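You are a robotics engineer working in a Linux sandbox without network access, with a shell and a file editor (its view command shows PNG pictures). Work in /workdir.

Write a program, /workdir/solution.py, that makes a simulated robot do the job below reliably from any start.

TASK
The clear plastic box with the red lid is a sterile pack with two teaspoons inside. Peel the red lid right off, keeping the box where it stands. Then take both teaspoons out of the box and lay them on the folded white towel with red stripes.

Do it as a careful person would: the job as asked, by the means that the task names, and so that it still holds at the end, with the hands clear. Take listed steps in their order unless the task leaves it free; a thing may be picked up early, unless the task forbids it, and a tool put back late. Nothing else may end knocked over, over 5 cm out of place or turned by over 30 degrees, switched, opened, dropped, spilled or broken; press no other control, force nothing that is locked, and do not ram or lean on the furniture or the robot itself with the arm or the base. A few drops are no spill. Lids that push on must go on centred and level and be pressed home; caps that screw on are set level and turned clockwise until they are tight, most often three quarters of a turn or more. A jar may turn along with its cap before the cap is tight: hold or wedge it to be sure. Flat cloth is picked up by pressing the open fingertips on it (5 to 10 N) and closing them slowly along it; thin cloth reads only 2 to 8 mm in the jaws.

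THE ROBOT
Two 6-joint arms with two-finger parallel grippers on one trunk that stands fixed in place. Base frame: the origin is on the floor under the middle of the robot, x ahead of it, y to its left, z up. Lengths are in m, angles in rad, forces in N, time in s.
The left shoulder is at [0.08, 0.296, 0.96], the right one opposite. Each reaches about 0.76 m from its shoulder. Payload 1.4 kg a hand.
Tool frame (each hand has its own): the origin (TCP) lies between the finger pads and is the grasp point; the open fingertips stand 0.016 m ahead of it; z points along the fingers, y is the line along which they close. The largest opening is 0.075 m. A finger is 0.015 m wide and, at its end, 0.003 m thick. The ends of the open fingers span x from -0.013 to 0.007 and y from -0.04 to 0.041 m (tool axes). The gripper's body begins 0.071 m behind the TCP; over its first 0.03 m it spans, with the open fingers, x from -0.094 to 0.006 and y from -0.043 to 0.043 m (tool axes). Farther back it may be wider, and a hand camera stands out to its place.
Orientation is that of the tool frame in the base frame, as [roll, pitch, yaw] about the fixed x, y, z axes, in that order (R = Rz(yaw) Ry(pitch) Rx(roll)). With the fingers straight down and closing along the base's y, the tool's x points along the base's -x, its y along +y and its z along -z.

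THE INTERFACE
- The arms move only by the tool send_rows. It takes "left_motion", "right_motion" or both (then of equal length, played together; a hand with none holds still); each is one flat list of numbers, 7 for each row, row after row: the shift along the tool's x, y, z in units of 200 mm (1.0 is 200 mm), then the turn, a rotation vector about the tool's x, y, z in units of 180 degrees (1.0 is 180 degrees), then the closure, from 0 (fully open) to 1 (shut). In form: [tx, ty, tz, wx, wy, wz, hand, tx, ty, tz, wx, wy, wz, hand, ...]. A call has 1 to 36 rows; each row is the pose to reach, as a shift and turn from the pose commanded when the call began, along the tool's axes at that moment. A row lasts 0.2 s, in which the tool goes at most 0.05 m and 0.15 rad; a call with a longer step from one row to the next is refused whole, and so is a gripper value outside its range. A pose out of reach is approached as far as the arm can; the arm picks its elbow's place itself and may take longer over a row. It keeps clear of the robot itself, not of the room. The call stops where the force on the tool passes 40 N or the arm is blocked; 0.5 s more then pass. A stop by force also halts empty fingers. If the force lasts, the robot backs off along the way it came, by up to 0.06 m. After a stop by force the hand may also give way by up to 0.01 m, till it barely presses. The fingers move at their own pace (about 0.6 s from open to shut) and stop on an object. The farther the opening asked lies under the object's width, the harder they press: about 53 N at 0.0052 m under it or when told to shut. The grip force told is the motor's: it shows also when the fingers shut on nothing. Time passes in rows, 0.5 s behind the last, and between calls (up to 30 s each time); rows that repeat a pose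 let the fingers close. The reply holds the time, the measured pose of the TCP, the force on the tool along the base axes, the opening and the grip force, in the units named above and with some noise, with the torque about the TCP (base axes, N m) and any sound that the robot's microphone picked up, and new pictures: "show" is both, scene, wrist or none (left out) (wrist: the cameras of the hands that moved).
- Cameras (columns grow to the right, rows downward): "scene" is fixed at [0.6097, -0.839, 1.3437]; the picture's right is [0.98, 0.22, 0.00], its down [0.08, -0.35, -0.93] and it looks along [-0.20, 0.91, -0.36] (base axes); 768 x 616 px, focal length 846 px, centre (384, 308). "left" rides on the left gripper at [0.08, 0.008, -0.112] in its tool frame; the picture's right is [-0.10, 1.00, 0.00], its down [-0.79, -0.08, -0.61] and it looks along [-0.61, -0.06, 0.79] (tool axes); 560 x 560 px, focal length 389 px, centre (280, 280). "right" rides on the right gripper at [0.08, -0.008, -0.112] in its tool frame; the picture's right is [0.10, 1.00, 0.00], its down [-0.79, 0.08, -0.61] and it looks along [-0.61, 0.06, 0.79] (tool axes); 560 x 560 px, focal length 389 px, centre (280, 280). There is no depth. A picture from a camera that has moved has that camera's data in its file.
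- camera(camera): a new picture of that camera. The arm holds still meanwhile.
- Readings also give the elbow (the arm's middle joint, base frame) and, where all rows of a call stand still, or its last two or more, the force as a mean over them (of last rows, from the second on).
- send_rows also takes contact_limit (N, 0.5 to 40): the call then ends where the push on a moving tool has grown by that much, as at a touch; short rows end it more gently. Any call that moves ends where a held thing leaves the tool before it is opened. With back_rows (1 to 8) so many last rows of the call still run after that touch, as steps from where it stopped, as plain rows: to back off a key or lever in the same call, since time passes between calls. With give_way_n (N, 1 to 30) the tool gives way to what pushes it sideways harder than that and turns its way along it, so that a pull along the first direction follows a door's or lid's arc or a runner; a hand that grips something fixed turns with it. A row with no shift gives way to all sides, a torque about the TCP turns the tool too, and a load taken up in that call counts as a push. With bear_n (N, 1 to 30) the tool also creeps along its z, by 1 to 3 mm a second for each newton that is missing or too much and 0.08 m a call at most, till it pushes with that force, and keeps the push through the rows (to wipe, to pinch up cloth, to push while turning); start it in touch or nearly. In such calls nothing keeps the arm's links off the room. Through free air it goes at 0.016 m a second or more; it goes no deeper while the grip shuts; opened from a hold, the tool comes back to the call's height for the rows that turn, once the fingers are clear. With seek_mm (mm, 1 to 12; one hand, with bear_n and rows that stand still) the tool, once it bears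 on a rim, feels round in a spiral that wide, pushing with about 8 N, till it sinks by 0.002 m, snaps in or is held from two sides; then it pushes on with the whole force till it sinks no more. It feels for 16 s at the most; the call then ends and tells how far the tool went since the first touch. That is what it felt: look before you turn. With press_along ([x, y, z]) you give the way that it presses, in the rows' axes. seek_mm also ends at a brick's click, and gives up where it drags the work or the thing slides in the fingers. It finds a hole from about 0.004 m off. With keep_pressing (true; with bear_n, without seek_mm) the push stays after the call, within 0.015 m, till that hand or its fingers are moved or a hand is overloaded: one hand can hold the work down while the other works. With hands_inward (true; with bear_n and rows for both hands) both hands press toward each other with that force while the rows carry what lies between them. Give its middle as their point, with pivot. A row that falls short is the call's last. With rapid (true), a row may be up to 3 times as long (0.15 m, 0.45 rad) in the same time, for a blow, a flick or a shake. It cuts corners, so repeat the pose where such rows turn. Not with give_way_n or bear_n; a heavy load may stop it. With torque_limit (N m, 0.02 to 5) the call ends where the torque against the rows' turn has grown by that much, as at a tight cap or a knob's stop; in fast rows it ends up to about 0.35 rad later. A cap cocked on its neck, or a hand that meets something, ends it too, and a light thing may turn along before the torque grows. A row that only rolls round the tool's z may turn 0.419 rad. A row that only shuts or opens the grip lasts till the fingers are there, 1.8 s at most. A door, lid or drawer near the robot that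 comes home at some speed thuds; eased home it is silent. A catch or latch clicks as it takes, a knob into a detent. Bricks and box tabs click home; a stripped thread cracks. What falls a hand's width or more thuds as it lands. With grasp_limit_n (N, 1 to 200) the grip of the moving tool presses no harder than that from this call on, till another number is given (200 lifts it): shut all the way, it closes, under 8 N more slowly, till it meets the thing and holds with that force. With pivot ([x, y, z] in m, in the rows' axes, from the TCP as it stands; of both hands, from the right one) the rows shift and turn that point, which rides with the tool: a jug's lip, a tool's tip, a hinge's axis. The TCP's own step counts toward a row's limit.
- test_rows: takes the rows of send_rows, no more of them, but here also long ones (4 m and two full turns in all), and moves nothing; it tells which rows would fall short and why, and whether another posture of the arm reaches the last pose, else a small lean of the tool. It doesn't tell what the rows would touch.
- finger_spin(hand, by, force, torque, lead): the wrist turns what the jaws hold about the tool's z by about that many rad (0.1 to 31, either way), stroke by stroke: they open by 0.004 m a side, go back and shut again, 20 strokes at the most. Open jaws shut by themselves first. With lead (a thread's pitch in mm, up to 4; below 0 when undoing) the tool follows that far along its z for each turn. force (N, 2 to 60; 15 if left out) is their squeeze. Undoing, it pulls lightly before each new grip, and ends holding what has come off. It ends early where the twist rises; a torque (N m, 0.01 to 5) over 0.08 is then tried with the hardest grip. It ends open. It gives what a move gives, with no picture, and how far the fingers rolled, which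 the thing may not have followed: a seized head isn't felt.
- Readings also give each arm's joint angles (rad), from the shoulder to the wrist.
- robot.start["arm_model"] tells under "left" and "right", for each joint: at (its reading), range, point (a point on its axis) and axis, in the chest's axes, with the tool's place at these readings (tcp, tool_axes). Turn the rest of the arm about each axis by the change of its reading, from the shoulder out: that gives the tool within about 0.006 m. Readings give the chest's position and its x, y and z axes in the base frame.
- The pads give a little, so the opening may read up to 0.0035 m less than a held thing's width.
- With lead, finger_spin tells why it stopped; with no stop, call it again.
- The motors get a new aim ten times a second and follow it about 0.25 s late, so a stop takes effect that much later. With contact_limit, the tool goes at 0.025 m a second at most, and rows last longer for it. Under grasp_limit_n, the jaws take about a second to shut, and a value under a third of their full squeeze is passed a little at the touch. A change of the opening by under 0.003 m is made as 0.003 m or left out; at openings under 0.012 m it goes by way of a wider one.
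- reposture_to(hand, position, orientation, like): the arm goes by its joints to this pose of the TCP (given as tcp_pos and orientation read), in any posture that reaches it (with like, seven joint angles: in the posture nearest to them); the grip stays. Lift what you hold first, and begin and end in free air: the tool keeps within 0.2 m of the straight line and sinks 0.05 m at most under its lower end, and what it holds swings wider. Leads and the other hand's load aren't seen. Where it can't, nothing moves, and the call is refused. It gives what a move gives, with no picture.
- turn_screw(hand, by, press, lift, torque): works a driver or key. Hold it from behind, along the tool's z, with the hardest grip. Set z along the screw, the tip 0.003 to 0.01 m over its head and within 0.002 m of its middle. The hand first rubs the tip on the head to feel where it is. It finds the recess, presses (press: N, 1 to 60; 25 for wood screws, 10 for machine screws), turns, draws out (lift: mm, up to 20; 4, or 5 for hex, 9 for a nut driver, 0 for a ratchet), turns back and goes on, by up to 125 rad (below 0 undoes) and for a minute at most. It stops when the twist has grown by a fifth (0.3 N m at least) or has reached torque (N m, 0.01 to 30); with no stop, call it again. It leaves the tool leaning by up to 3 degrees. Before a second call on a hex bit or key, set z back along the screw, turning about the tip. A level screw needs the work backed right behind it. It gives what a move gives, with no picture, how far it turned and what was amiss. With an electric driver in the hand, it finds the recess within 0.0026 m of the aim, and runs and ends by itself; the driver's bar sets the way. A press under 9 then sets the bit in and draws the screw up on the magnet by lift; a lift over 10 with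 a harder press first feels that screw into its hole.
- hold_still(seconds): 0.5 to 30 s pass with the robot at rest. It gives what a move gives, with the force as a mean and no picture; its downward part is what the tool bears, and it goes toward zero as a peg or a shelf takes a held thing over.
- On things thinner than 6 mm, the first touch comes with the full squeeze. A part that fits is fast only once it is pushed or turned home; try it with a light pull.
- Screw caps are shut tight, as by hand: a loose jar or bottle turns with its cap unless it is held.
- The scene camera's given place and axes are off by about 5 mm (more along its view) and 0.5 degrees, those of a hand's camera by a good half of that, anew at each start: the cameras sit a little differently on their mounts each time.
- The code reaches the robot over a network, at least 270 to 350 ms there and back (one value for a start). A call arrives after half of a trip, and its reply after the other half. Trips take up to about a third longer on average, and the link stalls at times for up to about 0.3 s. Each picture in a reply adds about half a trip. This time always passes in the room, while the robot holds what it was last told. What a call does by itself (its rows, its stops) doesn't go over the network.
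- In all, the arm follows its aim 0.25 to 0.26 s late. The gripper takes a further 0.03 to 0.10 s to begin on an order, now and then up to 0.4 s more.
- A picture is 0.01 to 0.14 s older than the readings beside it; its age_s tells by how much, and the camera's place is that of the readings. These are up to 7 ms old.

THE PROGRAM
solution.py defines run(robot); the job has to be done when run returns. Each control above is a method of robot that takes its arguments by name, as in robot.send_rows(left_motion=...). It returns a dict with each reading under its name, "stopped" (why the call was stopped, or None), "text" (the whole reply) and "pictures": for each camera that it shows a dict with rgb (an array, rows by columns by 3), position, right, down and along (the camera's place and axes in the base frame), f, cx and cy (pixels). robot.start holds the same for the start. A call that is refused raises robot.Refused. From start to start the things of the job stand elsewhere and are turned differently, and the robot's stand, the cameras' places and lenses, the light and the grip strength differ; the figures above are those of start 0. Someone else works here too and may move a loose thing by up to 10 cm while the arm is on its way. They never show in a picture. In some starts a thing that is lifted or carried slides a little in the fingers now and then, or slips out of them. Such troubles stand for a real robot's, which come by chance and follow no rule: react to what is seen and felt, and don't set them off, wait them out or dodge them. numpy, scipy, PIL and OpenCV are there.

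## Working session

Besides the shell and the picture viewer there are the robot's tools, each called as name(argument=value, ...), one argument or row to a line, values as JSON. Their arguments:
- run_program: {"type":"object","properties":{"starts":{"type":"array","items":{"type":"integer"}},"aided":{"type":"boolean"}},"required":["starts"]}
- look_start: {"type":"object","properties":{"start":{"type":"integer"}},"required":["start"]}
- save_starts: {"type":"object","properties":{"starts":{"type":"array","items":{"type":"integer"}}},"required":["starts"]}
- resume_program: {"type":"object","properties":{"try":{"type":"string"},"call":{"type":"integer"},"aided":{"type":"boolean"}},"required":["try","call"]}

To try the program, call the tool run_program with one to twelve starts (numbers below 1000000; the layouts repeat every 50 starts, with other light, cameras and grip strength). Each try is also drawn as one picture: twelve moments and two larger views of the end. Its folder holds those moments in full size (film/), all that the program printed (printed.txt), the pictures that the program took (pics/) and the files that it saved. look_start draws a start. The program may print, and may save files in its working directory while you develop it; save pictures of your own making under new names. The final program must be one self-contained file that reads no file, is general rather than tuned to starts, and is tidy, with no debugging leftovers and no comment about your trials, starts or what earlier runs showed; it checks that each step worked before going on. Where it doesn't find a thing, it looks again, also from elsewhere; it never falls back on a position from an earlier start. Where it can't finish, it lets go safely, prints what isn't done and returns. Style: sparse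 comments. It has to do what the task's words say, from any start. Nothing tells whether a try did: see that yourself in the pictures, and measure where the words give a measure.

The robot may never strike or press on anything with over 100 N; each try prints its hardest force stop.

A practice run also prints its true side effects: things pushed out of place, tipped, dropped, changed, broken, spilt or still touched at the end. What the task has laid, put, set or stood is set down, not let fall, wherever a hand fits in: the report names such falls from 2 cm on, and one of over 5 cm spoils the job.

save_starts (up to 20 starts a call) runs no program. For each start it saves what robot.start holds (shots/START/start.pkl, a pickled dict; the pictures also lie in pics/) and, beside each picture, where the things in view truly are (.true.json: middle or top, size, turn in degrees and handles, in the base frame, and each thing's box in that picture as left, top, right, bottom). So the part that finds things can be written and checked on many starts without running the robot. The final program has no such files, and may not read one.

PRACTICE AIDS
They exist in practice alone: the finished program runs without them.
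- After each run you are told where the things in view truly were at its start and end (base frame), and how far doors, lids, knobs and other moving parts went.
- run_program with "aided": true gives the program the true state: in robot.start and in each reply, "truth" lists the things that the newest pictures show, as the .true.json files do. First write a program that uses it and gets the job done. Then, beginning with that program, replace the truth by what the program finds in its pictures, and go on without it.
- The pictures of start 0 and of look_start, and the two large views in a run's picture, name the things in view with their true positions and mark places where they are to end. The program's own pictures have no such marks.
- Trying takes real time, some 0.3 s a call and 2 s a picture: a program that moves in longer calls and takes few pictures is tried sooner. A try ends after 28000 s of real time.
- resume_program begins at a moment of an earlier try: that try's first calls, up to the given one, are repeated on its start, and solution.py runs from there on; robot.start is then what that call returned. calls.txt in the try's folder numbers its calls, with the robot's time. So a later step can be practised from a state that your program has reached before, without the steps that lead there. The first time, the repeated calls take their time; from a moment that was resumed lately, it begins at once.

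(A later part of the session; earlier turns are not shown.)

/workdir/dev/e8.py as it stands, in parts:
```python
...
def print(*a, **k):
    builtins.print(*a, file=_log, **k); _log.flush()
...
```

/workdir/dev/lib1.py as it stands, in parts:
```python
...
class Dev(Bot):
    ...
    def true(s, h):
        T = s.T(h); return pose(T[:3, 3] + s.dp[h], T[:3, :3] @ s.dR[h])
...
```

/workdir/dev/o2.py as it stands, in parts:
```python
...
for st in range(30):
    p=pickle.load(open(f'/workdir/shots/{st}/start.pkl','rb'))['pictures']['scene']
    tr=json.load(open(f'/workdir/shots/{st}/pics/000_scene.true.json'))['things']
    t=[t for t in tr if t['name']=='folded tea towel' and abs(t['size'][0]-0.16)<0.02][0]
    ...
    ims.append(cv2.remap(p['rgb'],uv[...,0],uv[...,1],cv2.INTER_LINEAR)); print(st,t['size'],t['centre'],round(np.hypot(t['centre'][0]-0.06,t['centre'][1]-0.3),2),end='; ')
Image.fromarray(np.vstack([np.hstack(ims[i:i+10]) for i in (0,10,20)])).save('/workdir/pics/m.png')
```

```bash
mkdir -p /workdir/src; cd /workdir/src; cat > a_geo.py <<'E'
"""Peel the lid off the sterile box and lay its two teaspoons on the striped towel."""
import cv2
import numpy as np
from scipy.ndimage import map_coordinates
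from scipy.optimize import least_squares
from scipy.spatial.transform import Rotation

COUNTER = 0.9
OPEN = 0.075
TIP = 0.016


class Trouble(Exception):
    pass


# Geometry

def pose(p, R=np.eye(3)):
    T = np.eye(4)
    T[:3, :3], T[:3, 3] = R, p
    return T


def unit(v):
    return np.asarray(v, float) / np.linalg.norm(v)


def spin(w):
    return cv2.Rodrigues(np.asarray(w, float))[0]


def frame(z, x):
    z = unit(z)
    x = unit(x - z * np.dot(x, z))
    return np.column_stack([x, np.cross(z, x), z])


def twist(A, B):
    """Shift and turn from pose A to pose B."""
    return np.r_[B[:3, 3] - A[:3, 3], Rotation.from_matrix(B[:3, :3] @ A[:3, :3].T).as_rotvec()]


def motion(d):
    return pose(d[:3], spin(d[3:]))


def carry(T, points):
    return np.asarray(points) @ T[:3, :3].T + T[:3, 3]


def place(x, y, yaw=0.0):
    return pose([x, y, COUNTER], spin([0, 0, yaw]))


def yaw_of(T):
    return np.arctan2(T[1, 0], T[0, 0])


def facing(yaw, dip, roll=0.0):
    """Tool axes for fingers that point along yaw, dipped and rolled (degrees); unrolled, the jaws close level."""
    level = frame([1, 0, 0], [0, 0, -1])
    yaw, dip, roll = np.radians([yaw, dip, roll])
    return spin([0, 0, yaw]) @ spin([0, dip, 0]) @ spin([roll, 0, 0]) @ level


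def tips_at(point, R):
    return pose(point - TIP * R[:, 2], R)


def backed(T, back=0.0, up=0.0):
    return pose(T[:3, 3] - back * T[:3, 2] + [0, 0, up], T[:3, :3])
E
cat > b_vis.py <<'E'


# Pictures

def project(pic, C, points):
    Q = (points - C[:3, 3]) @ C[:3, :3]
    return Q[:, :2] / np.maximum(Q[:, 2:], 0.01) * pic['f'] + [pic['cx'] - 0.5, pic['cy'] - 0.5]


def redness(rgb):
    r, g, b = cv2.split(cv2.GaussianBlur(rgb.astype(np.float32), (0, 0), 0.7))
    return (r - np.maximum(g, b) - 0.7 * np.maximum(g - b, 0)) / (r + 12)


class TopView:
    """A level grid at height z round a point, onto which pictures are laid."""

    def __init__(self, middle, half, z, cell):
        self.cell = cell
        xs, ys = (m + np.arange(-h, h, cell) for m, h in zip(middle, half))
        self.xy = np.dstack(np.meshgrid(xs, ys))
        self.points = np.column_stack([self.xy.reshape(-1, 2), np.full(xs.size * ys.size, z)])

    def lay(self, pic, C, image):
        uv = project(pic, C, self.points).astype(np.float32).reshape(self.xy.shape)
        return cv2.remap(image, uv[..., 0], uv[..., 1], cv2.INTER_LINEAR)

    def match(self, image, pattern, radius, yaws):
        """Best score and place of a pattern, given as weights over a thing's own x and y."""
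        n = int(radius / self.cell)
        X, Y = np.meshgrid(*[np.arange(-n, n + 1) * self.cell] * 2)
        best = (-np.inf, None)
        for yaw in yaws:
            c, s = np.cos(yaw), np.sin(yaw)
            weights = pattern(c * X + s * Y, c * Y - s * X).astype(np.float32)
            _, score, _, (i, j) = cv2.minMaxLoc(cv2.filter2D(image, -1, weights, borderType=cv2.BORDER_CONSTANT))
            if score > best[0]:
                best = (score, place(*self.xy[j, i], yaw))
        return best


def rounded(x, y, a, b, r):
    """Signed distance from a rounded rectangle."""
    dx, dy = np.abs(x) - a + r, np.abs(y) - b + r
    return np.hypot(np.maximum(dx, 0), np.maximum(dy, 0)) + np.minimum(np.maximum(dx, dy), 0) - r


def red_mask(pic):
    return np.clip((redness(pic['rgb']) - 0.25) / 0.2, 0, 1)


# The lid

LID = (0.0845, 0.0486, 0.030)
LID_LOW, LID_TOP = 0.0508, 0.068
LID_MIDDLE = pose([0, 0, 0.06])


def lid_parts():
    a, b, r = LID
    t = np.concatenate([np.linspace(k, k + 1, 7) for k in range(4)]) * np.pi / 2
    corners = np.repeat([(1, 1), (-1, 1), (-1, -1), (1, -1)], 7, axis=0) * [a - r, b - r]
    body = np.vstack([np.column_stack([corners + (r - inset) * np.column_stack([np.cos(t), np.sin(t)]), np.full(28, z)])
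                      for inset, z in ((0, LID_LOW), (0, 0.065), (0.0014, 0.0671), (0.0045, LID_TOP))])
    tab = np.array([(x, y, z) for x in (0.0828, 0.0843) for y in (-0.0247, 0.0247) for z in (0.0409, 0.065)])
    return [body, tab, tab * [-1, 1, 1]]


def lid_pattern(x, y):
    d = rounded(x, y, *LID)
    inside, ring = d < -0.004, (d > 0.008) & (d < 0.03)
    return inside / inside.sum() - ring / ring.sum()


def spot_lid(pic, C, z=COUNTER + 0.06):
    view = TopView((0.55, 0.0), (0.35, 0.7), z, 0.004)
    score, T = view.match(view.lay(pic, C, red_mask(pic)), lid_pattern, 0.12, np.radians(np.arange(-90, 90, 7.5)))
    return T if score > 0.45 else None


def lid_outline(pic, C):
    """Points on the lid's silhouette, with their outward normals in the picture."""
    hulls = []
    for P in lid_parts():
        uv = project(pic, C, P).astype(np.float32)
        k = cv2.convexHull(uv, returnPoints=False)[:, 0]
        hulls.append((P[k], uv[k]))
    points, normals = [], []
    for P, uv in hulls:
        d = np.roll(uv, -1, 0) - uv
        length = np.linalg.norm(d, axis=1)
        run = np.r_[0, np.cumsum(length)]
        s = np.arange(2, min(run[-1], 4000), 4.0)
        i = np.searchsorted(run, s, 'right') - 1
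        t = ((s - run[i]) / length[i])[:, None]
        X = P[i] * (1 - t) + np.roll(P, -1, 0)[i] * t
        q = project(pic, C, X)
        n = np.column_stack([d[i, 1], -d[i, 0]]) / length[i, None]
        n *= np.sign(((q - uv.mean(0)) * n).sum(1))[:, None]
        keep = np.array([all(cv2.pointPolygonTest(other, (float(u), float(v)), False) < 0
                             for _, other in hulls if other is not uv) for u, v in q + 1.5 * n], bool)
        points.append(X[keep])
        normals.append(n[keep])
    return np.vstack(points), np.vstack(normals)


def red_edges(red, contrast, q, n, reach):
    """Where the red ends along each normal, and whether such an edge was found."""
    s = np.arange(-reach - 2, reach + 2.01, 0.5)
    xy = q[:, None] + s[None, :, None] * n[:, None]
    v, d = (map_coordinates(image, [xy[..., 1], xy[..., 0]], order=1, cval=np.nan) for image in (red, contrast))
    drop = np.nan_to_num(v[:, :-8] - v[:, 8:]) * (v[:, :-8] > 0.22) * (v[:, 8:] < 0.3)
    rows, k = np.arange(len(q)), np.argmax(drop * (1 - 0.5 * (s[4:-4] / reach) ** 2), 1)
    w = d[rows[:, None], k[:, None] + np.arange(9)]
    step = w[:, 0] - w[:, -1]
    part = np.clip((w - w[:, -1:]) / np.maximum(step, 1)[:, None], 0, 1)
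    offset = np.nan_to_num(s[k] + 0.5 * (part.sum(1) - 0.5))
    return q + offset[:, None] * n, (drop[rows, k] > 0.18) & (step > 12)


def fit_lid(pic, guess, reaches):
    """The share of the outline that fits, the camera's pose in the box's frame and its covariance."""
    rgb = pic['rgb'].astype(np.float32)
    red, contrast = redness(rgb), cv2.GaussianBlur(rgb[..., 0] - rgb[..., 1], (0, 0), 0.7)
    spread, y = np.array([0.02] * 3 + [0.06] * 3), np.zeros(6)

    def camera(y):
        return LID_MIDDLE @ motion(y * spread) @ np.linalg.inv(LID_MIDDLE) @ guess

    for reach in reaches:
        X, n = lid_outline(pic, camera(y))
        edge, found = red_edges(red, contrast, project(pic, camera(y), X), n, reach)
        if found.sum() < 20:
            return 0.0, None, None

        def misfit(y):
            return np.r_[((project(pic, camera(y), X[found]) - edge[found]) * n[found]).sum(1), y]

        fit = least_squares(misfit, y, loss='cauchy', f_scale=max(0.6, reach / 5), max_nfev=15)
        y = fit.x
    J = fit.jac[:-6] / spread
    information = J.T @ J * 60 / found.sum() + np.diag(0.1 / spread ** 2)
    return (np.abs(fit.fun[:-6]) < 1.2).sum() / len(X), camera(y), np.linalg.inv(information)


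# The towel

TOWEL = (0.079, 0.082, 0.002)
TOWEL_TOP = 0.017


def towel_pattern(x, y):
    stripes = np.exp(-((x - 0.0328 * np.clip(np.round(x / 0.0328), -2, 2)) / 0.006) ** 2) * (np.abs(y) < 0.076)
    rest = (rounded(x, y, *TOWEL) < 0.03) * (stripes < 0.1) * np.where(np.abs(y) < 0.076, 1.0, 0.5)
    return stripes / stripes.sum() - rest / rest.sum()


def spot_towel(pic, C):
    red, z = red_mask(pic), COUNTER + TOWEL_TOP
    view = TopView((0.55, -0.1), (0.3, 0.55), z, 0.004)
    _, T = view.match(view.lay(pic, C, red), towel_pattern, 0.14, np.radians(np.arange(-90, 90, 5)))
    view = TopView(T[:2, 3], (0.15, 0.15), z, 0.002)
    return view.match(view.lay(pic, C, red), towel_pattern, 0.14, yaw_of(T) + np.radians(np.arange(-4, 5)))


# The open fingertips in the left hand's picture; the right one's is its mirror image

FINGERTIPS = [
    ((0.004, -0.040, 0.008), [(179.6, 239.8), (174.3, 238.4), (171.1, 240.4), (141.8, 281.4), (136.8, 286.9),
                              (117.4, 305.4), (187.3, 305.4), (186.2, 262.4)]),
    ((0.004, 0.040, 0.008), [(380.4, 222.8), (378.3, 247.2), (382.6, 285.4), (434.4, 285.4), (434.4, 271.8),
                             (417.9, 257.8), (388.1, 222.1), (384.3, 220.9)])]


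def fingertip_shifts(pic, side):
    """For each fingertip that stands out clearly: its place on the tool and how far it is off in the picture."""
    def peak(a, b, c):
        return 0.5 * (a - c) / min(a - 2 * b + c, -1e-6)

    grey = np.log(pic['rgb'][:, ::side, 0].astype(np.float32) + 8)
    for point, outline in FINGERTIPS:
        outline = np.array(outline)
        u, v = outline[np.argmin(outline[:, 1])].astype(int) - [35, 12]
        shape = np.ones((56 * 8, 70 * 8), np.float32)
        cv2.fillPoly(shape, [np.round((outline - [u, v] + 0.5) * 8 - 0.5).astype(np.int32)], 0)
        shape = cv2.GaussianBlur(cv2.resize(shape, (70, 56), interpolation=cv2.INTER_AREA), (0, 0), 0.8)
        score = cv2.matchTemplate(grey[v - 25:v + 81, u - 25:u + 95], shape, cv2.TM_CCOEFF_NORMED)
        j, i = np.array(np.unravel_index(score[1:-1, 1:-1].argmax(), (49, 49))) + 1
        if score[j, i] > 0.85:
            shift = [side * (i - 25 + peak(*score[j, i - 1:i + 2])), j - 25 + peak(*score[j - 1:j + 2, i])]
            yield np.array([point]) * [1, side, 1], np.array(shift)
E
cat > c_arm.py <<'E'


# The arms

PLAY = np.array([0.004, 0.009, 0.009, 0.007, 0.007, 0.006])
STIFFNESS = np.array([80.0, 80.0, 80.0, 10.0, 10.0, 10.0])


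class Belief:
    """A Kalman estimate of the box's place, the scene camera's error and the errors of both arms."""
    BOX, SCENE = slice(0, 3), slice(3, 9)
    ARMS = {'left': slice(9, 24), 'right': slice(24, 39)}

    def __init__(self):
        arm = [0.007] * 3 + [0.05] * 3 + [0.012] * 3 + [0.004] * 3 + [0.006] * 3
        self.mean = np.zeros(39)
        self.cov = np.diag(np.square([0.1, 0.1, 0.5] + [0.006] * 3 + [0.008] * 3 + arm * 2))

    def loosen_box(self, distance, angle):
        self.cov[self.BOX, self.BOX] += np.diag(np.square([distance, distance, angle]))

    def update(self, misfit, noise, gate):
        """Take in a measurement, given as a function that should be zero, unless it is too unlikely."""
        x = self.mean
        for _ in range(3):
            r = misfit(x)
            H = np.column_stack([(misfit(x + d) - r) * 1e6 for d in np.eye(len(x)) * 1e-6])
            weight = np.linalg.inv(H @ self.cov @ H.T + noise)
            surprise, gain = r + H @ (self.mean - x), self.cov @ H.T @ weight
            x = self.mean - gain @ surprise
        self.chi = surprise @ weight @ surprise
        if self.chi > gate:
            return False
        self.mean, self.cov = x, self.cov - gain @ H @ self.cov
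        return True


class Arm:
    """Kinematics in joint readings; the poses that go in and out are true ones."""

    def __init__(self, name, start, belief):
        model, chest = start['arm_model'][name], np.array(start['chest position'])
        self.name, self.belief, self.side = name, belief, 1 if name == 'left' else -1
        self.used = [i for i, axis in enumerate(model['axis']) if any(axis)]
        self.axes = np.array([unit(model['axis'][i]) for i in self.used])
        self.points = np.array(model['point'])[self.used] + chest
        self.zero = np.array(model['at'])[self.used]
        self.low, self.high = (np.array(model['range'])[self.used] + [0.02, -0.02]).T
        self.low[2] = max(self.low[2], 0.25)
        self.tool = pose(model['tcp'] + chest, Rotation.from_matrix(np.array(model['tool_axes']).T).as_matrix())
        self.mount = pose([0.08, self.side * 0.0079, -0.1113],
                          frame([-0.6091, -self.side * 0.0598, 0.7908], [-self.side * 0.0975, 0.9952, 0.0]))
        self.read(start)
        self.aim, self.opening = self.q, OPEN

    def chain(self, q):
        T, axes, points = np.eye(4), [], []
        for axis, point, angle in zip(self.axes, self.points, q - self.zero):
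            axes.append(T[:3, :3] @ axis)
            points.append(carry(T, point))
            R = spin(axis * angle)
            T = T @ pose(point - R @ point, R)
        T = T @ self.tool
        return T, np.hstack([np.cross(axes, T[:3, 3] - np.array(points)), axes]).T

    def solve(self, T, q, low=-np.inf, high=np.inf):
        weight = np.array([1, 1, 1, 0.2, 0.2, 0.2])
        for _ in range(30):
            now, J = self.chain(q)
            e, J = twist(now, T) * weight, J * weight[:, None]
            step = np.clip(np.linalg.solve(J.T @ J + 2e-5 * np.eye(6), J.T @ e), -0.3, 0.3)
            q, before = np.clip(q + step, low, high), q
            if np.abs(q - before).max() < 1e-4:
                break
        return q, np.linalg.norm(e)

    def read(self, reply):
        value = {key[len(self.name) + 1:]: v for key, v in reply.items() if key.startswith(self.name)}
        T = pose(value['tcp_pos'], Rotation.from_euler('xyz', value['orientation']).as_matrix())
        self.q = self.solve(T, np.array(value['joint angles'])[self.used])[0]
        self.width, self.force = value['width'], np.array(value['wrist_force'])

    def errors(self, x=None):
        return np.split((self.belief.mean if x is None else x)[Belief.ARMS[self.name]], [6, 9])

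    def at(self, q=None, x=None):
        offset, shift, _ = self.errors(x)
        return pose(shift) @ self.chain((self.q if q is None else q) + offset)[0]

    def camera_mount(self, x=None):
        return self.mount @ motion(self.errors(x)[2])

    def joints_for(self, T, near):
        """Joint readings for a true pose, or None where it is out of reach."""
        offset, shift, _ = self.errors()
        low, high = self.low + np.maximum(offset, 0), self.high + np.minimum(offset, 0)
        q, miss = self.solve(pose(-shift) @ T, near + offset, low, high)
        return q - offset if miss < 0.003 else None

    def plan(self, goals, step=0.035):
        """Joint aims along straight lines through the goals; each joint is led by its dead band."""
        q, before, aims = self.q, self.at(), []
        lead = np.clip(self.aim - q, -PLAY, PLAY)
        for T in goals:
            d = twist(before, T)
            n = int(max(np.linalg.norm(d[:3]) / step, np.linalg.norm(d[3:]) / 0.11)) + 1
            for part in np.arange(1, n + 1) / n:
                ahead = self.joints_for(pose(before[:3, 3] + d[:3] * part, spin(d[3:] * part) @ before[:3, :3]), q)
                if ahead is None:
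                    raise Trouble(f'a pose is out of reach of the {self.name} arm')
                lead, q = np.clip(lead + 8 * (ahead - q), -PLAY, PLAY), ahead
                aims.append(q + lead)
            before = T
        return aims + aims[-1:]

    def loaded(self, q, force, point):
        """The aim with which the soft joints, standing at q, exert a force through a point."""
        J = self.chain(q + self.errors()[0])[1]
        return q + J.T @ np.r_[force, np.cross(point - self.at(q)[:3, 3], force)] / STIFFNESS

    def divided(self, aims):
        steps, before = [], self.aim
        for aim in aims:
            d = twist(self.chain(before)[0], self.chain(aim)[0])
            n = int(max(np.linalg.norm(d[:3]) / 0.045, np.linalg.norm(d[3:]) / 0.135)) + 1
            steps += list(np.linspace(before, aim, n + 1)[1:])
            before = aim
        return steps

    def rows(self, aims):
        base, rows = np.linalg.inv(self.chain(self.aim)[0]), []
        for aim in aims:
            d = twist(np.eye(4), base @ self.chain(aim)[0])
            rows += [*d[:3] / 0.2, *d[3:] / np.pi, np.clip(1 - self.opening / OPEN, 0, 1)]
        return [float(v) for v in rows]


class Rig:
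    """Moves the arms and keeps the belief up to date."""

    def __init__(self, robot):
        self.robot, self.reply, self.belief = robot, robot.start, Belief()
        self.left, self.right = self.arms = [Arm(name, robot.start, self.belief) for name in ('left', 'right')]

    def take(self, reply):
        self.reply = reply
        for arm in self.arms:
            arm.read(reply)

    def send(self, plans, **options):
        """Play the arms' joint aims together; tells whether they ran to the end."""
        plans = {arm: arm.divided(aims) for arm, aims in plans.items()}
        count = max(map(len, plans.values()))
        for first in range(0, count, 36):
            parts = {arm: (aims + aims[-1:] * count)[first:min(first + 36, count)] for arm, aims in plans.items()}
            self.take(self.robot.send_rows(**{f'{arm.name}_motion': arm.rows(part) for arm, part in parts.items()},
                                           **options))
            if self.reply['stopped']:
                for arm in self.arms:
                    arm.aim = arm.q
                return False
            for arm, part in parts.items():
                arm.aim = part[-1]
        return True

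    def move(self, arm, *goals, step=0.035):
        """A move through free air; tells whether it got there."""
        done = self.send({arm: arm.plan(goals, step)})
        if np.linalg.norm(arm.force) < 12:
            arm.aim = arm.q + np.clip(arm.aim - arm.q, -1.7 * PLAY, 1.7 * PLAY)
        return done and np.linalg.norm(twist(arm.at(), goals[-1])[:3]) < 0.015

    def settle(self, arm, T, within=0.001):
        """Work off what friction has left of the way to T."""
        for _ in range(4):
            q = arm.joints_for(T, arm.q)
            if q is None or np.linalg.norm(twist(arm.at(), T)[:3]) < within or np.linalg.norm(arm.force) > 12:
                break
            rest, lead = q - arm.q, np.clip(arm.aim - arm.q, -1.5 * PLAY, 1.5 * PLAY)
            push = np.sign(rest) * np.maximum(lead * np.sign(rest), 0.7 * PLAY)
            self.send({arm: [q + np.where(np.abs(rest) < 0.0007, 0.5 * lead, push)] * 2})

    def jaws(self, arm, opening, **options):
        arm.opening = opening
        return self.send({arm: [arm.aim] * 2}, **options)

    def picture(self, name):
        self.take(self.robot.camera(camera=name))
        return self.reply['pictures'][name]

    def camera(self, name, pic, x=None):
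        x = self.belief.mean if x is None else x
        if name == 'scene':
            return pose(pic['position'], frame(pic['along'], pic['right'])) @ motion(x[Belief.SCENE])
        arm = self.left if name == 'left' else self.right
        return arm.at(x=x) @ arm.camera_mount(x)

    def box(self, x=None):
        return place(*(self.belief.mean if x is None else x)[Belief.BOX])

    def see_fingertips(self, arm, pic):
        """Learn from the open fingertips how the camera sits on the hand; tells whether both were seen."""
        seen = 0
        for point, shift in fingertip_shifts(pic, arm.side):
            pixel = project(pic, arm.mount, point)[0] + shift
            seen += self.belief.update(lambda x: project(pic, arm.camera_mount(x), point)[0] - pixel, np.eye(2), 16)
        return seen == 2

    def see_lid(self, name, pic):
        """Learn from the outline of the lid on its box; tells whether it was seen."""
        C = self.camera(name, pic)
        share, seen, cov = fit_lid(pic, np.linalg.inv(self.box()) @ C, (12, 8, 5, 3, 3))
        spotted = spot_lid(pic, C) if share < 0.7 else None
        if spotted is not None:
            other = fit_lid(pic, np.linalg.inv(spotted) @ C, (20, 14, 9, 6, 4, 3, 3))
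            if other[0] > share:
                share, seen, cov = other
        self.share = share
        if share < 0.45:
            return False

        def misfit(x):
            D = seen @ np.linalg.inv(self.camera(name, pic, x)) @ self.box(x)
            return twist(LID_MIDDLE, D @ LID_MIDDLE)

        noise = cov + np.diag(np.square([0.001] * 3 + [0.005] * 3))
        if self.belief.update(misfit, noise, 30):
            return True
        if share < 0.6:
            return False
        self.belief.loosen_box(0.3, 0.5)
        return self.belief.update(misfit, noise, 60)
E
cd /workdir; cat > dev/ld.py <<'E'
import pickle, json, glob, os, sys, time
from PIL import Image
for f in sorted(glob.glob('/workdir/src/[a-y]_*.py')): exec(compile(open(f).read(), f, 'exec'))
np.set_printoptions(precision=3, suppress=True, linewidth=170)
def load(f):
    p=json.load(open(f.replace('.png','.json'))); p['rgb']=np.array(Image.open(f).convert('RGB')); return p
def shot(st):
    s=pickle.load(open(f'/workdir/shots/{st}/start.pkl','rb')); tr=json.load(open(f'/workdir/shots/{st}/pics/000_scene.true.json'))['things']
    return s,tr
class Fake:
    def __init__(s,start): s.start=start
def sheet(ims,cols,out='/workdir/pics/m.png'):
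    h=max(i.shape[0] for i in ims); w=max(i.shape[1] for i in ims); rows=(len(ims)+cols-1)//cols
    W=np.zeros((rows*h,cols*w,3),'u1')
    for k,i in enumerate(ims):
        if i.ndim==2: i=np.dstack([i]*3)
        W[k//cols*h:k//cols*h+i.shape[0],k%cols*w:k%cols*w+i.shape[1]]=i
    Image.fromarray(W).save(out)
E
cat > dev/t9.py <<'E'
exec(open('/workdir/dev/ld.py').read())
for st in range(30):
    s,tr=shot(st); g=Rig(Fake(s)); pic=s['pictures']['scene']; t0=time.time()
    g.belief.mean[:2]=0.5,0.1
    ok=g.see_lid('scene',pic); l=[t for t in tr if t['name']=='lid'][0]; t=[t for t in tr if 'towel' in t['name']][0]
    sc,T=spot_towel(pic,g.camera('scene',pic))
    print(st,ok,'%.2f chi %.1f'%(g.share,g.belief.chi),(g.belief.mean[:2]-l['centre'][:2])*1000,'%.1f'%np.degrees(g.belief.mean[2]),'towel %.2f'%sc,(T[:2,3]-t['centre'][:2])*1000,'%.0f'%((np.degrees(yaw_of(T))-t['yaw']+90)%180-90),'%.1fs'%(time.time()-t0))
E
python3 dev/t9.py
```

```text
0 True 0.95 chi 1.7 [ 7.508 -3.556] -0.2 towel 0.52 [-29. 296.] -60 0.2s
1 True 1.00 chi 1.4 [4.454 3.521] -0.3 towel 0.43 [-44. 367.] 85 0.4s
2 True 0.98 chi 2.4 [-2.848 -1.182] 0.7 towel 0.46 [19. -6.] 1 0.2s
3 True 0.96 chi 2.6 [-2.878  1.176] 0.1 towel 0.39 [110. 496.] -65 0.3s
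4 True 0.97 chi 0.5 [-6.087 -0.999] -0.1 towel 0.51 [ 20. 309.] -18 0.3s
5 True 1.00 chi 0.4 [ 7.518 -8.648] 0.2 towel 0.41 [-25. 393.] -87 0.2s
6 True 0.96 chi 2.1 [ 5.973 -0.212] -0.0 towel 0.48 [ 76. 319.] -20 0.3s
7 True 0.99 chi 1.1 [-0.064 -9.646] 0.8 towel 0.48 [  0. 268.] 7 0.2s
8 True 1.00 chi 0.6 [7.631 3.126] 0.3 towel 0.46 [ 10. 272.] -11 0.2s
9 True 0.97 chi 2.7 [1.313 0.549] -0.5 towel 0.38 [ 24. 352.] -48 0.3s
10 True 0.97 chi 1.3 [-5.003  6.045] -0.5 towel 0.48 [-71. 285.] -89 0.3s
11 True 0.94 chi 0.9 [  6.148 -12.059] 0.3 towel 0.43 [  4. 470.] 26 0.3s
12 True 0.97 chi 0.7 [-10.29   -2.689] 0.2 towel 0.59 [-10. -10.] 2 0.2s
13 True 0.95 chi 0.7 [4.731 8.932] -0.1 towel 0.44 [-17. 325.] 84 0.3s
14 True 0.98 chi 0.8 [2.35  5.761] 0.1 towel 0.39 [-80. 326.] 68 0.2s
15 True 1.00 chi 0.7 [-0.981 -2.639] 0.1 towel 0.46 [10. -9.] 1 0.3s
16 True 0.99 chi 1.4 [-1.992 -0.699] 0.5 towel 0.49 [ 28. 327.] -38 0.3s
17 True 0.95 chi 0.7 [7.347 3.418] -0.5 towel 0.52 [ 57. 478.] 12 0.3s
18 True 0.95 chi 1.2 [ 2.936 10.211] 0.2 towel 0.56 [-51. 307.] -47 0.3s
19 True 0.95 chi 1.0 [10.734  4.612] -0.2 towel 0.52 [ 5. -4.] 1 0.2s
20 True 0.97 chi 2.0 [ 1.023 -1.289] 0.0 towel 0.51 [  6. -10.] 1 0.2s
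21 True 1.00 chi 1.9 [-1.661 -3.075] 0.9 towel 0.47 [-27. 387.] -46 0.3s
22 True 0.96 chi 1.9 [ 6.232 -6.011] -0.3 towel 0.45 [-69. 289.] -57 0.3s
23 False 0.47 chi 1234.6 [-50. -80.] 0.0 towel 0.45 [ 85. 170.] -48 0.4s
24 True 0.96 chi 1.8 [-2.307  5.998] 0.1 towel 0.40 [-34. 301.] 83 0.2s
25 True 0.99 chi 1.8 [ 5.184 -4.794] 0.6 towel 0.52 [ 33. 292.] 67 0.3s
26 True 0.92 chi 2.2 [ 5.121 -4.368] 0.3 towel 0.43 [-93. 205.] 13 0.3s
27 True 1.00 chi 2.4 [2.688 5.674] -0.5 towel 0.42 [-107.  296.] -37 0.3s
28 True 0.96 chi 1.3 [-2.306 -0.065] 0.1 towel 0.53 [ 79. 336.] 9 0.3s
29 True 0.98 chi 0.8 [4.695 4.956] -0.4 towel 0.47 [10. -6.] 0 0.3s
```

```bash
cd /workdir; python3 - <<'E'
import re
p='src/b_vis.py'; s=open(p).read()
a=s.index('def towel_pattern'); b=s.index('def spot_towel')
s=s[:a]+'''def towel_pattern(x, y):
    wave = np.cos(2 * np.pi * x / 0.0328) * (np.abs(y) < 0.076)
    stripes, gaps = np.maximum(wave - 0.4, 0) * (np.abs(x) < 0.08), np.maximum(-wave, 0) * (np.abs(x) < 0.066)
    return stripes / stripes.sum() - gaps / gaps.sum()


'''+s[b:]
s=s.replace("red, z = red_mask(pic), COUNTER + TOWEL_TOP","red, z = np.clip((redness(pic['rgb']) - 0.12) / 0.3, 0, 1), COUNTER + TOWEL_TOP")
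open(p,'w').write(s)
E
python3 dev/t9.py | cut -c1-110 | awk '{printf "%s | ", $0; if (NR%2==0) print ""}'; python3 - <<'E'
exec(open('/workdir/dev/ld.py').read())
s,tr=shot(23); g=Rig(Fake(s)); pic=s['pictures']['scene']; C=g.camera('scene',pic)
print(spot_lid(pic,C))
sheet([pic['rgb'],(red_mask(pic)*255).astype('u1')],2)
E
```

```text
0 True 0.95 chi 1.7 [ 7.508 -3.556] -0.2 towel 0.70 [  5. -20.] 1 0.2s | 1 True 1.00 chi 1.4 [4.454 3.521] -0.3 towel 0.33 [ 18. -11.] -1 0.3s | 
2 True 0.98 chi 2.4 [-2.848 -1.182] 0.7 towel 0.74 [19. -6.] 1 0.2s | 3 True 0.96 chi 2.6 [-2.878  1.176] 0.1 towel 0.66 [ -2. -16.] 2 0.3s | 
4 True 0.97 chi 0.5 [-6.087 -0.999] -0.1 towel 0.64 [ -8. -13.] 1 0.3s | 5 True 1.00 chi 0.4 [ 7.518 -8.648] 0.2 towel 0.49 [23. -9.] 1 0.2s | 
6 True 0.96 chi 2.1 [ 5.973 -0.212] -0.0 towel 0.66 [  4. -11.] 1 0.3s | 7 True 0.99 chi 1.1 [-0.064 -9.646] 0.8 towel 0.48 [ 24. -22.] 1 0.2s | 
8 True 1.00 chi 0.6 [7.631 3.126] 0.3 towel 0.62 [18. -6.] 2 0.2s | 9 True 0.97 chi 2.7 [1.313 0.549] -0.5 towel 0.56 [  2. -12.] 1 0.3s | 
10 True 0.97 chi 1.3 [-5.003  6.045] -0.5 towel 0.77 [-1. -9.] 2 0.3s | 11 True 0.94 chi 0.9 [  6.148 -12.059] 0.3 towel 0.58 [ 18. -24.] 2 0.3s | 
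12 True 0.97 chi 0.7 [-10.29   -2.689] 0.2 towel 0.84 [-10.  -8.] 2 0.2s | 13 True 0.95 chi 0.7 [4.731 8.932] -0.1 towel 0.57 [  5. -13.] 2 0.3s | 
14 True 0.98 chi 0.8 [2.35  5.761] 0.1 towel 0.53 [ 20. -14.] 2 0.2s | 15 True 1.00 chi 0.7 [-0.981 -2.639] 0.1 towel 0.70 [ 8. -9.] 1 0.3s | 
16 True 0.99 chi 1.4 [-1.992 -0.699] 0.5 towel 0.49 [  6. -15.] 2 0.3s | 17 True 0.95 chi 0.7 [7.347 3.418] -0.5 towel 0.37 [  9. -16.] 0 0.3s | 
18 True 0.95 chi 1.2 [ 2.936 10.211] 0.2 towel 0.67 [-5. -7.] 1 0.3s | 19 True 0.95 chi 1.0 [10.734  4.612] -0.2 towel 0.75 [ 7. -4.] 1 0.2s | 
20 True 0.97 chi 2.0 [ 1.023 -1.289] 0.0 towel 0.74 [  6. -10.] 2 0.2s | 21 True 1.00 chi 1.9 [-1.661 -3.075] 0.9 towel 0.31 [19. -9.] 2 0.3s | 
22 True 0.96 chi 1.9 [ 6.232 -6.011] -0.3 towel 0.65 [  1. -25.] 1 0.3s | 23 False 0.47 chi 1234.6 [-50. -80.] 0.0 towel 0.28 [31. 16.] 2 0.3s | 
24 True 0.96 chi 1.8 [-2.307  5.998] 0.1 towel 0.39 [16. -7.] 2 0.2s | 25 True 0.99 chi 1.8 [ 5.184 -4.794] 0.6 towel 0.72 [ 11. -22.] 1 0.3s | 
26 True 0.92 chi 2.2 [ 5.121 -4.368] 0.3 towel 0.63 [35. -9.] 1 0.3s | 27 True 1.00 chi 2.4 [2.688 5.674] -0.5 towel 0.49 [15.  4.] 1 0.3s | 
28 True 0.96 chi 1.3 [-2.306 -0.065] 0.1 towel 0.51 [  1. -12.] 2 0.3s | 29 True 0.98 chi 0.8 [4.695 4.956] -0.4 towel 0.72 [10. -4.] 1 0.3s | 
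[[ 0.     1.     0.     0.516]
 [-1.     0.     0.     0.184]
 [ 0.     0.     1.     0.9  ]
 [ 0.     0.     0.     1.   ]]
```

View /workdir/pics/m.png

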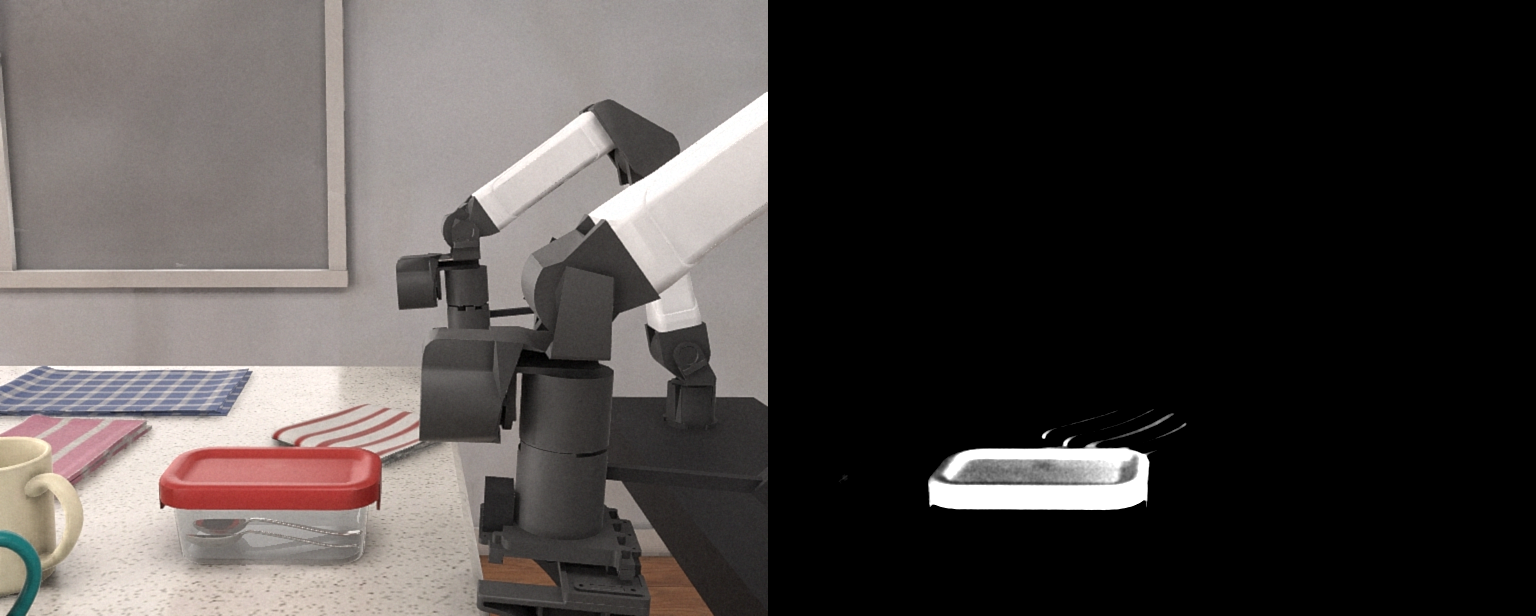

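```bash
cd /workdir; python3 - <<'E'
p='src/b_vis.py'; s=open(p).read()
a=s.index('def spot_lid'); b=s.index('def lid_outline')
s=s[:a]+'''def spot_lid(pic, C, top=COUNTER + LID_TOP):
    views = [TopView((0.55, 0.0), (0.35, 0.7), z, 0.004) for z in (top - 0.002, top - 0.016)]
    red = np.minimum(*[view.lay(pic, C, red_mask(pic)) for view in views])
    score, T = views[0].match(red, lid_pattern, 0.12, np.radians(np.arange(-90, 90, 7.5)))
    return T if score > 0.45 else None


'''+s[b:]
s=s.replace('''def red_mask(pic):
    return np.clip((redness(pic['rgb']) - 0.25) / 0.2, 0, 1)''','''def red_mask(pic):
    return np.clip((redness(pic['rgb']) - 0.15) / 0.25, 0, 1)''')
s=s.replace("red, z = np.clip((redness(pic['rgb']) - 0.12) / 0.3, 0, 1), COUNTER + TOWEL_TOP","red, z = red_mask(pic), COUNTER + TOWEL_TOP")
open(p,'w').write(s)
E
python3 dev/t9.py | cut -c1-46 | awk '{printf "%s | ", $0; if (NR%4==0) print ""}'
cat > dev/dbg.py <<'E'


# ---- development only ----
import builtins, traceback, pickle, os
np.set_printoptions(precision=1, suppress=True, linewidth=200)
_log = open('log.txt', 'w')
def log(*a):
    builtins.print(*a, file=_log); _log.flush()
def print(*a):
    builtins.print(*a); log('PRINT', *a)
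_S = dict(n=0, told={}, states={}, rig=None)
def _truth(reply):
    k = 0
    for t in reply.get('truth') or []:
        if t['name'] in ('lid', 'food box', 'teaspoon', 'folded tea towel') and (t['centre'][2] > 0.8 or t['centre'][2] < 0.5):
            s = f"{t['name'].split()[-1]} {t['centre']} y{t['yaw']:.0f} t{t['tilt']}"
            if s not in _S['told'].get('last', ()): k += 1; yield s
def _state(g):
    return dict(mean=g.belief.mean.copy(), cov=g.belief.cov.copy(), arms=[(a.aim.copy(), a.opening) for a in g.arms],
                extra={k: v for k, v in g.__dict__.items() if k not in ('robot', 'reply', 'belief', 'left', 'right', 'arms')})
_take = Rig.take
def take(self, reply):
    _S['states'][_S['n']] = _state(self)
    _S['n'] += 1; _S['rig'] = self
    _take(self, reply)
    new = list(_truth(reply)); _S['told']['last'] = (list(_S['told'].get('last', ())) + new)[-12:]
    _S['new'] = new
    for name, p in (reply.get('pictures') or {}).items():
        _S.setdefault('pics', []).append(dict(n=_S['n'], name=name, C=self.camera(name, p), box=self.box(), truth=reply.get('truth'), at=[a.at() for a in self.arms], width=[a.width for a in self.arms],
                                              q=[a.q for a in self.arms], pic=p))
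Rig.take = take
_send = Rig.send
def send(self, plans, **kw):
    ok = _send(self, plans, **kw); r = self.reply; Bi = np.linalg.inv(self.box())
    who = [f.name for f in traceback.extract_stack()[-4:-1]]
    for a in plans:
        T = Bi @ a.at()
        log(f"#{_S['n']} [{r['time']:.1f}] {who[-2]}/{who[-1]} {a.name[0].upper()} tip={(T[:3,3]+TIP*T[:3,2])*1000} dip={-np.degrees(np.arcsin(T[2,2])):.0f} lead={twist(a.at(), a.at(a.aim))[:3]*1000} F={a.force} w={a.width*1000:.1f} g={r[a.name+'_grasp_force']:.0f} {(r['stopped'] or '')[:90]}")
    for l in r['text'].split('\n'):
        if l.startswith('heard'): log('     ', l)
    if _S['new']: log('      T:', '; '.join(_S['new']))
    return ok
Rig.send = send
_see = Rig.see_lid
def see_lid(self, name, pic):
    before = self.box(); ok = _see(self, name, pic); a = self.left if name == 'left' else self.right
    log(f"   see_lid {name} {ok} share={self.share:.2f} chi={self.belief.chi:.1f} box={self.belief.mean[:2]*1000} {np.degrees(self.belief.mean[2]):.1f} off={np.degrees(a.errors()[0])} sh={a.errors()[1]*1000} m={a.errors()[2][:3]*1000}")
    return ok
Rig.see_lid = see_lid
_tips = Rig.see_fingertips
def see_fingertips(self, arm, pic):
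    ok = _tips(self, arm, pic); log('   tips', arm.name, ok, arm.errors()[2][:3] * 1000); return ok
Rig.see_fingertips = see_fingertips
def variant():
    f = '/workdir/dev/variant.txt'; v = open(f).read().split()
    open(f, 'w').write(' '.join(v[1:] or v)); return v[0]
def restore(cls, robot, folder, call):
    st = pickle.load(open(f'/workdir/runs/{folder}/state.pkl', 'rb'))
    now = robot.start; robot.start = {**st['start'], **now}
    g = cls(robot); s = st['states'][call]
    g.belief.mean, g.belief.cov = s['mean'], s['cov']; g.__dict__.update(s['extra'])
    for a, (aim, opening) in zip(g.arms, s['arms']): a.aim, a.opening = aim, opening
    _S['n'] = call
    return g
_run = run
def run(robot):
    try:
        _run(robot)
    except Exception:
        log(traceback.format_exc()); builtins.print(traceback.format_exc()[-400:])
    if _S['rig']:
        _S['states'][_S['n']] = _state(_S['rig'])
        pickle.dump(dict(states=_S['states'], pics=_S.get('pics'), start={k: v for k, v in robot.start.items() if k != 'pictures'}), open('state.pkl', 'wb'))
E
cat > mk.sh <<'E'
#!/bin/bash
# mk.sh [extra files...] : src + extras -> solution.py
cd /workdir; cat src/[a-y]_*.py "$@" > solution.py; python3 -c "import ast;ast.parse(open('solution.py').read())"
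E
cat > lg.sh <<'E'
#!/bin/bash
sed 's/teaspoon[^;]*\(; \|$\)//g' $1/log.txt | grep -v 'T: *$' | tail -${2:-30} | cut -c1-${3:-190}
E
python3 - <<'E'
exec(open('/workdir/dev/ld.py').read())
s,tr=shot(0); g=Rig(Fake(s))
for a,p,R in [(g.right,(0.42,-0.2,1.15),facing(0,85)),(g.right,(0.45,-0.15,1.18),facing(0,80)),(g.right,(0.46,-0.1,1.16),facing(0,80)),(g.left,(0.36,0.3,1.05),facing(0,70)),(g.left,(0.40,0.2,1.15),facing(0,80)),(g.right,(0.45,0,0.97),facing(80,15,90)),(g.right,(0.45,0,0.97),facing(80,15,-90))]:
    print(a.joints_for(pose(p,R),a.q), R[:,0])
E
```

```text
0 True 0.95 chi 1.7 [ 7.508 -3.556] -0.2 towel | 1 True 1.00 chi 1.4 [4.513 3.458] -0.3 towel 0 | 2 True 0.98 chi 2.4 [-2.848 -1.182] 0.7 towel  | 3 True 0.96 chi 2.5 [-2.916  1.167] -0.0 towel | 
4 True 0.97 chi 0.5 [-6.07  -0.974] -0.1 towel | 5 True 1.00 chi 0.4 [ 7.518 -8.648] 0.2 towel  | 6 True 0.96 chi 2.1 [ 5.973 -0.108] 0.0 towel  | 7 True 0.99 chi 1.1 [-0.064 -9.646] 0.8 towel  | 
8 True 1.00 chi 0.6 [7.631 3.126] 0.3 towel 0. | 9 True 0.97 chi 2.6 [1.35  1.196] -0.4 towel 0 | 10 True 0.97 chi 1.3 [-4.982  6.151] -0.4 towe | 11 True 0.95 chi 1.1 [  6.032 -10.979] 0.4 tow | 
12 True 0.97 chi 0.7 [-10.29   -2.689] 0.2 tow | 13 True 0.95 chi 0.7 [4.742 8.86 ] -0.0 towel  | 14 True 0.98 chi 0.8 [2.35  5.761] 0.1 towel 0 | 15 True 1.00 chi 0.7 [-1.002 -2.621] 0.1 towel | 
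16 True 0.99 chi 1.4 [-1.923 -0.469] 0.5 towel | 17 True 0.95 chi 0.7 [7.37  3.659] -0.5 towel  | 18 True 0.95 chi 1.2 [ 2.95  10.262] 0.2 towel | 19 True 0.95 chi 1.0 [10.734  4.612] -0.2 towe | 
20 True 0.97 chi 2.0 [ 1.023 -1.289] 0.0 towel | 21 True 1.00 chi 1.9 [-1.341 -3.473] 0.9 towel | 22 True 0.96 chi 1.9 [ 6.237 -6.073] -0.3 towe | 23 True 0.95 chi 1.9 [ 0.071 -9.108] 0.8 towel | 
24 True 0.96 chi 1.8 [-2.307  5.998] 0.1 towel | 25 True 0.99 chi 1.8 [ 5.168 -4.81 ] 0.6 towel | 26 True 0.92 chi 2.2 [ 5.128 -4.386] 0.3 towel | 27 True 1.00 chi 2.4 [2.688 5.674] -0.5 towel  | 
28 True 0.96 chi 1.3 [-2.293 -0.06 ] 0.0 towel | 29 True 0.98 chi 0.8 [4.695 4.956] -0.4 towel  | None [-0.996  0.    -0.087]
None [-0.985  0.    -0.174]
None [-0.985  0.    -0.174]
[-0.    -0.015  1.557  1.251  1.571 -0.   ] [-0.94   0.    -0.342]
None [-0.985  0.    -0.174]
[ 0.32   0.524  1.87  -0.31   0.554  1.123] [-0.985  0.174 -0.   ]
[ 0.439  0.296  2.245 -0.534  0.66  -1.923] [ 0.985 -0.174 -0.   ]
```

```bash
cd /workdir; python3 - <<'E'
exec(open('/workdir/dev/ld.py').read())
s,tr=shot(0); g=Rig(Fake(s)); a=g.right
for z in (1.05,1.1,1.15,1.2,1.25):
    out=[]
    for x in (0.3,0.36,0.42,0.48,0.54):
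        best=0
        for d in range(90,20,-2):
            q=a.joints_for(pose((x,-0.25,z),facing(0,d)),a.q)
            if q is not None and q[3]<1.45: best=d;break
        out.append(best)
    print(z,out)
E
```

```text
1.05 [80, 78, 76, 70, 62]
1.1 [68, 68, 66, 62, 54]
1.15 [56, 58, 56, 52, 46]
1.2 [46, 48, 46, 44, 36]
1.25 [36, 38, 38, 34, 26]
```

```bash
cd /workdir; cat > dev/x1.py <<'E'


class Job(Rig):
    def view(self, arm, point, R):
        self.move(arm, self.box() @ pose(point, R))
        return self.see_lid(arm.name, self.picture(arm.name))

    def survey(self):
        self.belief.mean[:2] = 0.5, 0.1
        self.see_lid('scene', self.robot.start['pictures']['scene'])
        y = self.box()[1, 3]
        self.send({arm: arm.plan([backed(arm.at(), up=0.14), pose((0.35, y + side, z), facing(0, 68))])
                   for arm, side, z in ((self.left, 0.19, 1.04), (self.right, -0.3, 1.08))})
        for arm in self.arms:
            pic = self.picture(arm.name)
            self.see_fingertips(arm, pic)
        self.view(self.right, (-0.12, -0.12, 0.16), facing(45, 45))
        self.view(self.right, (-0.07, -0.12, 0.12), facing(75, 25, 90))
        self.view(self.right, (-0.055, -0.11, 0.085), facing(80, 15, 90))
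        self.view(self.left, (-0.13, 0.03, 0.15), facing(-15, 55))
        self.view(self.left, (-0.12, 0.035, 0.115), facing(-20, 25))

    def hold_box(self):
        left, depth = self.left, 0.0
        R = facing(-22.5, 7)
        ahead = unit(R[:, 2] * [1, 1, 0])

        def hold(depth, up=0.0):
            return self.box() @ tips_at([-0.0544, 0.0077, 0.008 + up] + depth * ahead, R)

        self.move(left, hold(-0.05, 0.04))
        self.move(left, hold(-0.035, 0.006), step=0.012)
        self.move(left, hold(-0.012, 0.001), step=0.006)
        for _ in range(4):
            self.move(left, hold(depth), step=0.004)
            self.settle(left, hold(depth), 0.0015)
            self.jaws(left, 0.056, grasp_limit_n=10)
            log('   depth', np.dot((np.linalg.inv(hold(0)) @ left.at())[:3, 3], [0, 0, 1000]), 'width', left.width)
            if left.width > 0.068:
                break
            depth += min((0.070 - left.width) / 0.765, 0.008)
            self.jaws(left, OPEN)
        self.jaws(left, 0.056, grasp_limit_n=200)

    def pinch_lid(self):
        right = self.right
        self.see_lid('right', self.picture('right'))
        grip = tips_at([-0.045, -0.0425, 0.058], facing(80, 15, 90))
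        right.opening = 0.045
        self.move(right, self.box() @ backed(grip, 0.03, 0.002))
        self.see_lid('right', self.picture('right'))
        self.move(right, self.box() @ grip, step=0.006)
        self.settle(right, self.box() @ grip, 0.0015)
        self.jaws(right, 0.0)

    def peel(self, point):
        left, right = self.arms
        point = carry(self.box(), point)
        stand = [arm.q for arm in self.arms]
        for pull in np.arange(2, 13, 1.0):
            plans = {right: list(np.linspace(right.aim, right.loaded(stand[1], [0, 0, pull], point), 3)[1:])}
            aim = left.loaded(stand[0], [0, 0, -pull - 1.5], point)
            if np.abs(aim - stand[0]).max() < 0.18:
                plans[left] = list(np.linspace(left.aim, aim, 3)[1:])
            ok = self.send(plans)
            log('     pull', pull, 'eL', (left.aim - left.q) * 100, 'eR', (right.aim - right.q) * 100)
            self.picture('right')
            if _S['new']: log('      T:', '; '.join(_S['new']))
            if not ok or 'pop' in self.text:
                break
        builtins.print('pull', pull, ok)

    def take(self, reply):
        super().take(reply)
        if not reply.get('pictures'): self.text = reply['text']


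def run(robot):
    job = Job(robot)
    job.survey()
    job.hold_box()
    job.pinch_lid()
    job.peel([-0.045, -0.04, 0.055])
E
./mk.sh dev/x1.py dev/dbg.py
```

```text
(no output)
```

run_program(
  starts=[3,4],
  aided=true,
)

```text
start 3: the program ran to its end; ended at 4 s after 2 calls; force stops 0; side effects: none; picture: runs/018_start3/film.png
truly, at the start (base frame, m): food box middle [0.55, 0.13, 0.93], turned 0.0 degrees; teaspoon middle [0.55, 0.142, 0.912], turned 1.0 degrees; folded tea towel middle [0.472, -0.194, 0.908], turned -26.0 degrees; teaspoon middle [0.55, 0.118, 0.911], turned 1.0 degrees; lid middle [0.55, 0.13, 0.959], turned 0.0 degrees; teaspoon middle [0.562, 0.375, 0.719], turned 0.0 degrees; cutlery drawer middle [0.623, 0.406, 0.726], slid to 0.0 (shut 0.0, open 0.42); turner middle [0.67, 0.233, 0.718], turned 0.0 degrees; cutlery tray middle [0.64, 0.49, 0.733], turned -90.0 degrees; wooden spoon middle [0.67, 0.295, 0.716], turned 0.0 degrees; mug middle [0.72, 0.315, 0.947], turned -150.0 degrees; crockery cupboard door middle [0.427, -0.182, 0.475], turned to 0.0 degrees (shut 0.0, open 100.0)
truly, at the end (base frame, m): food box middle [0.55, 0.13, 0.93], turned 0.0 degrees; teaspoon middle [0.55, 0.142, 0.912], turned 1.0 degrees; folded tea towel middle [0.472, -0.194, 0.908], turned -26.0 degrees; teaspoon middle [0.55, 0.118, 0.911], turned 1.0 degrees; lid middle [0.55, 0.13, 0.959], turned 0.0 degrees; mug middle [0.72, 0.315, 0.947], turned -150.0 degrees; mug middle [0.73, 0.19, 0.947], turned 160.0 degrees; cutlery drawer middle [0.623, 0.406, 0.726], slid to 0.0 (shut 0.0, open 0.42)
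truly, parts that move: cutlery drawer slides from 0 (shut) to 420 (open) mm: 0 at the start, 0 to 0 on the way, 0 at the end; crockery cupboard door turns from 0 (shut) to 100 (open) degrees: 0 at the start, 0 to 0 on the way, 0 at the end
ke
    super().take(reply)
    ~~~~~~~~~~~~^^^^^^^
  File "solution.py", line 604, in take
    _take(self, reply)
    ~~~~~^^^^^^^^^^^^^
  File "solution.py", line 412, in take
    arm.read(reply)
    ~~~~~~~~^^^^^^^
  File "solution.py", line 343, in read
    T = pose(value['tcp_pos'], Rotation.from_euler('xyz', value['orientation']).as_matrix())
             ~~~~~^^^^^^^^^^^
KeyError: 'tcp_pos'

start 4: the program ran to its end; ended at 4 s after 2 calls; force stops 0; side effects: none; picture: runs/018_start4/film.png
truly, at the start (base frame, m): food box middle [0.55, 0.13, 0.93], turned 0.0 degrees; teaspoon middle [0.55, 0.142, 0.912], turned 1.0 degrees; folded tea towel middle [0.514, -0.089, 0.908], turned 107.0 degrees; teaspoon middle [0.55, 0.118, 0.911], turned 1.0 degrees; lid middle [0.55, 0.13, 0.959], turned 0.0 degrees; cutlery drawer middle [0.623, 0.406, 0.726], slid to 0.0 (shut 0.0, open 0.42); turner middle [0.67, 0.233, 0.718], turned 0.0 degrees; cutlery tray middle [0.64, 0.49, 0.733], turned -90.0 degrees; wooden spoon middle [0.67, 0.295, 0.716], turned 0.0 degrees; mug middle [0.72, 0.315, 0.947], turned -150.0 degrees; spoon middle [0.607, 0.524, 0.721], turned 0.0 degrees; crockery cupboard door middle [0.427, -0.182, 0.475], turned to 0.0 degrees (shut 0.0, open 100.0)
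truly, at the end (base frame, m): food box middle [0.55, 0.13, 0.93], turned 0.0 degrees; teaspoon middle [0.55, 0.142, 0.912], turned 1.0 degrees; folded tea towel middle [0.514, -0.089, 0.908], turned 107.0 degrees; teaspoon middle [0.55, 0.118, 0.911], turned 1.0 degrees; lid middle [0.55, 0.13, 0.959], turned 0.0 degrees; mug middle [0.72, 0.315, 0.947], turned -150.0 degrees; mug middle [0.73, 0.19, 0.947], turned 160.0 degrees; cutlery drawer middle [0.623, 0.406, 0.726], slid to 0.0 (shut 0.0, open 0.42)
truly, parts that move: cutlery drawer slides from 0 (shut) to 420 (open) mm: 0 at the start, 0 to 0 on the way, 0 at the end; crockery cupboard door turns from 0 (shut) to 100 (open) degrees: 0 at the start, 0 to 0 on the way, 0 at the end
ke
    super().take(reply)
    ~~~~~~~~~~~~^^^^^^^
  File "solution.py", line 604, in take
    _take(self, reply)
    ~~~~~^^^^^^^^^^^^^
  File "solution.py", line 412, in take
    arm.read(reply)
    ~~~~~~~~^^^^^^^
  File "solution.py", line 343, in read
    T = pose(value['tcp_pos'], Rotation.from_euler('xyz', value['orientation']).as_matrix())
             ~~~~~^^^^^^^^^^^
KeyError: 'tcp_pos'
```

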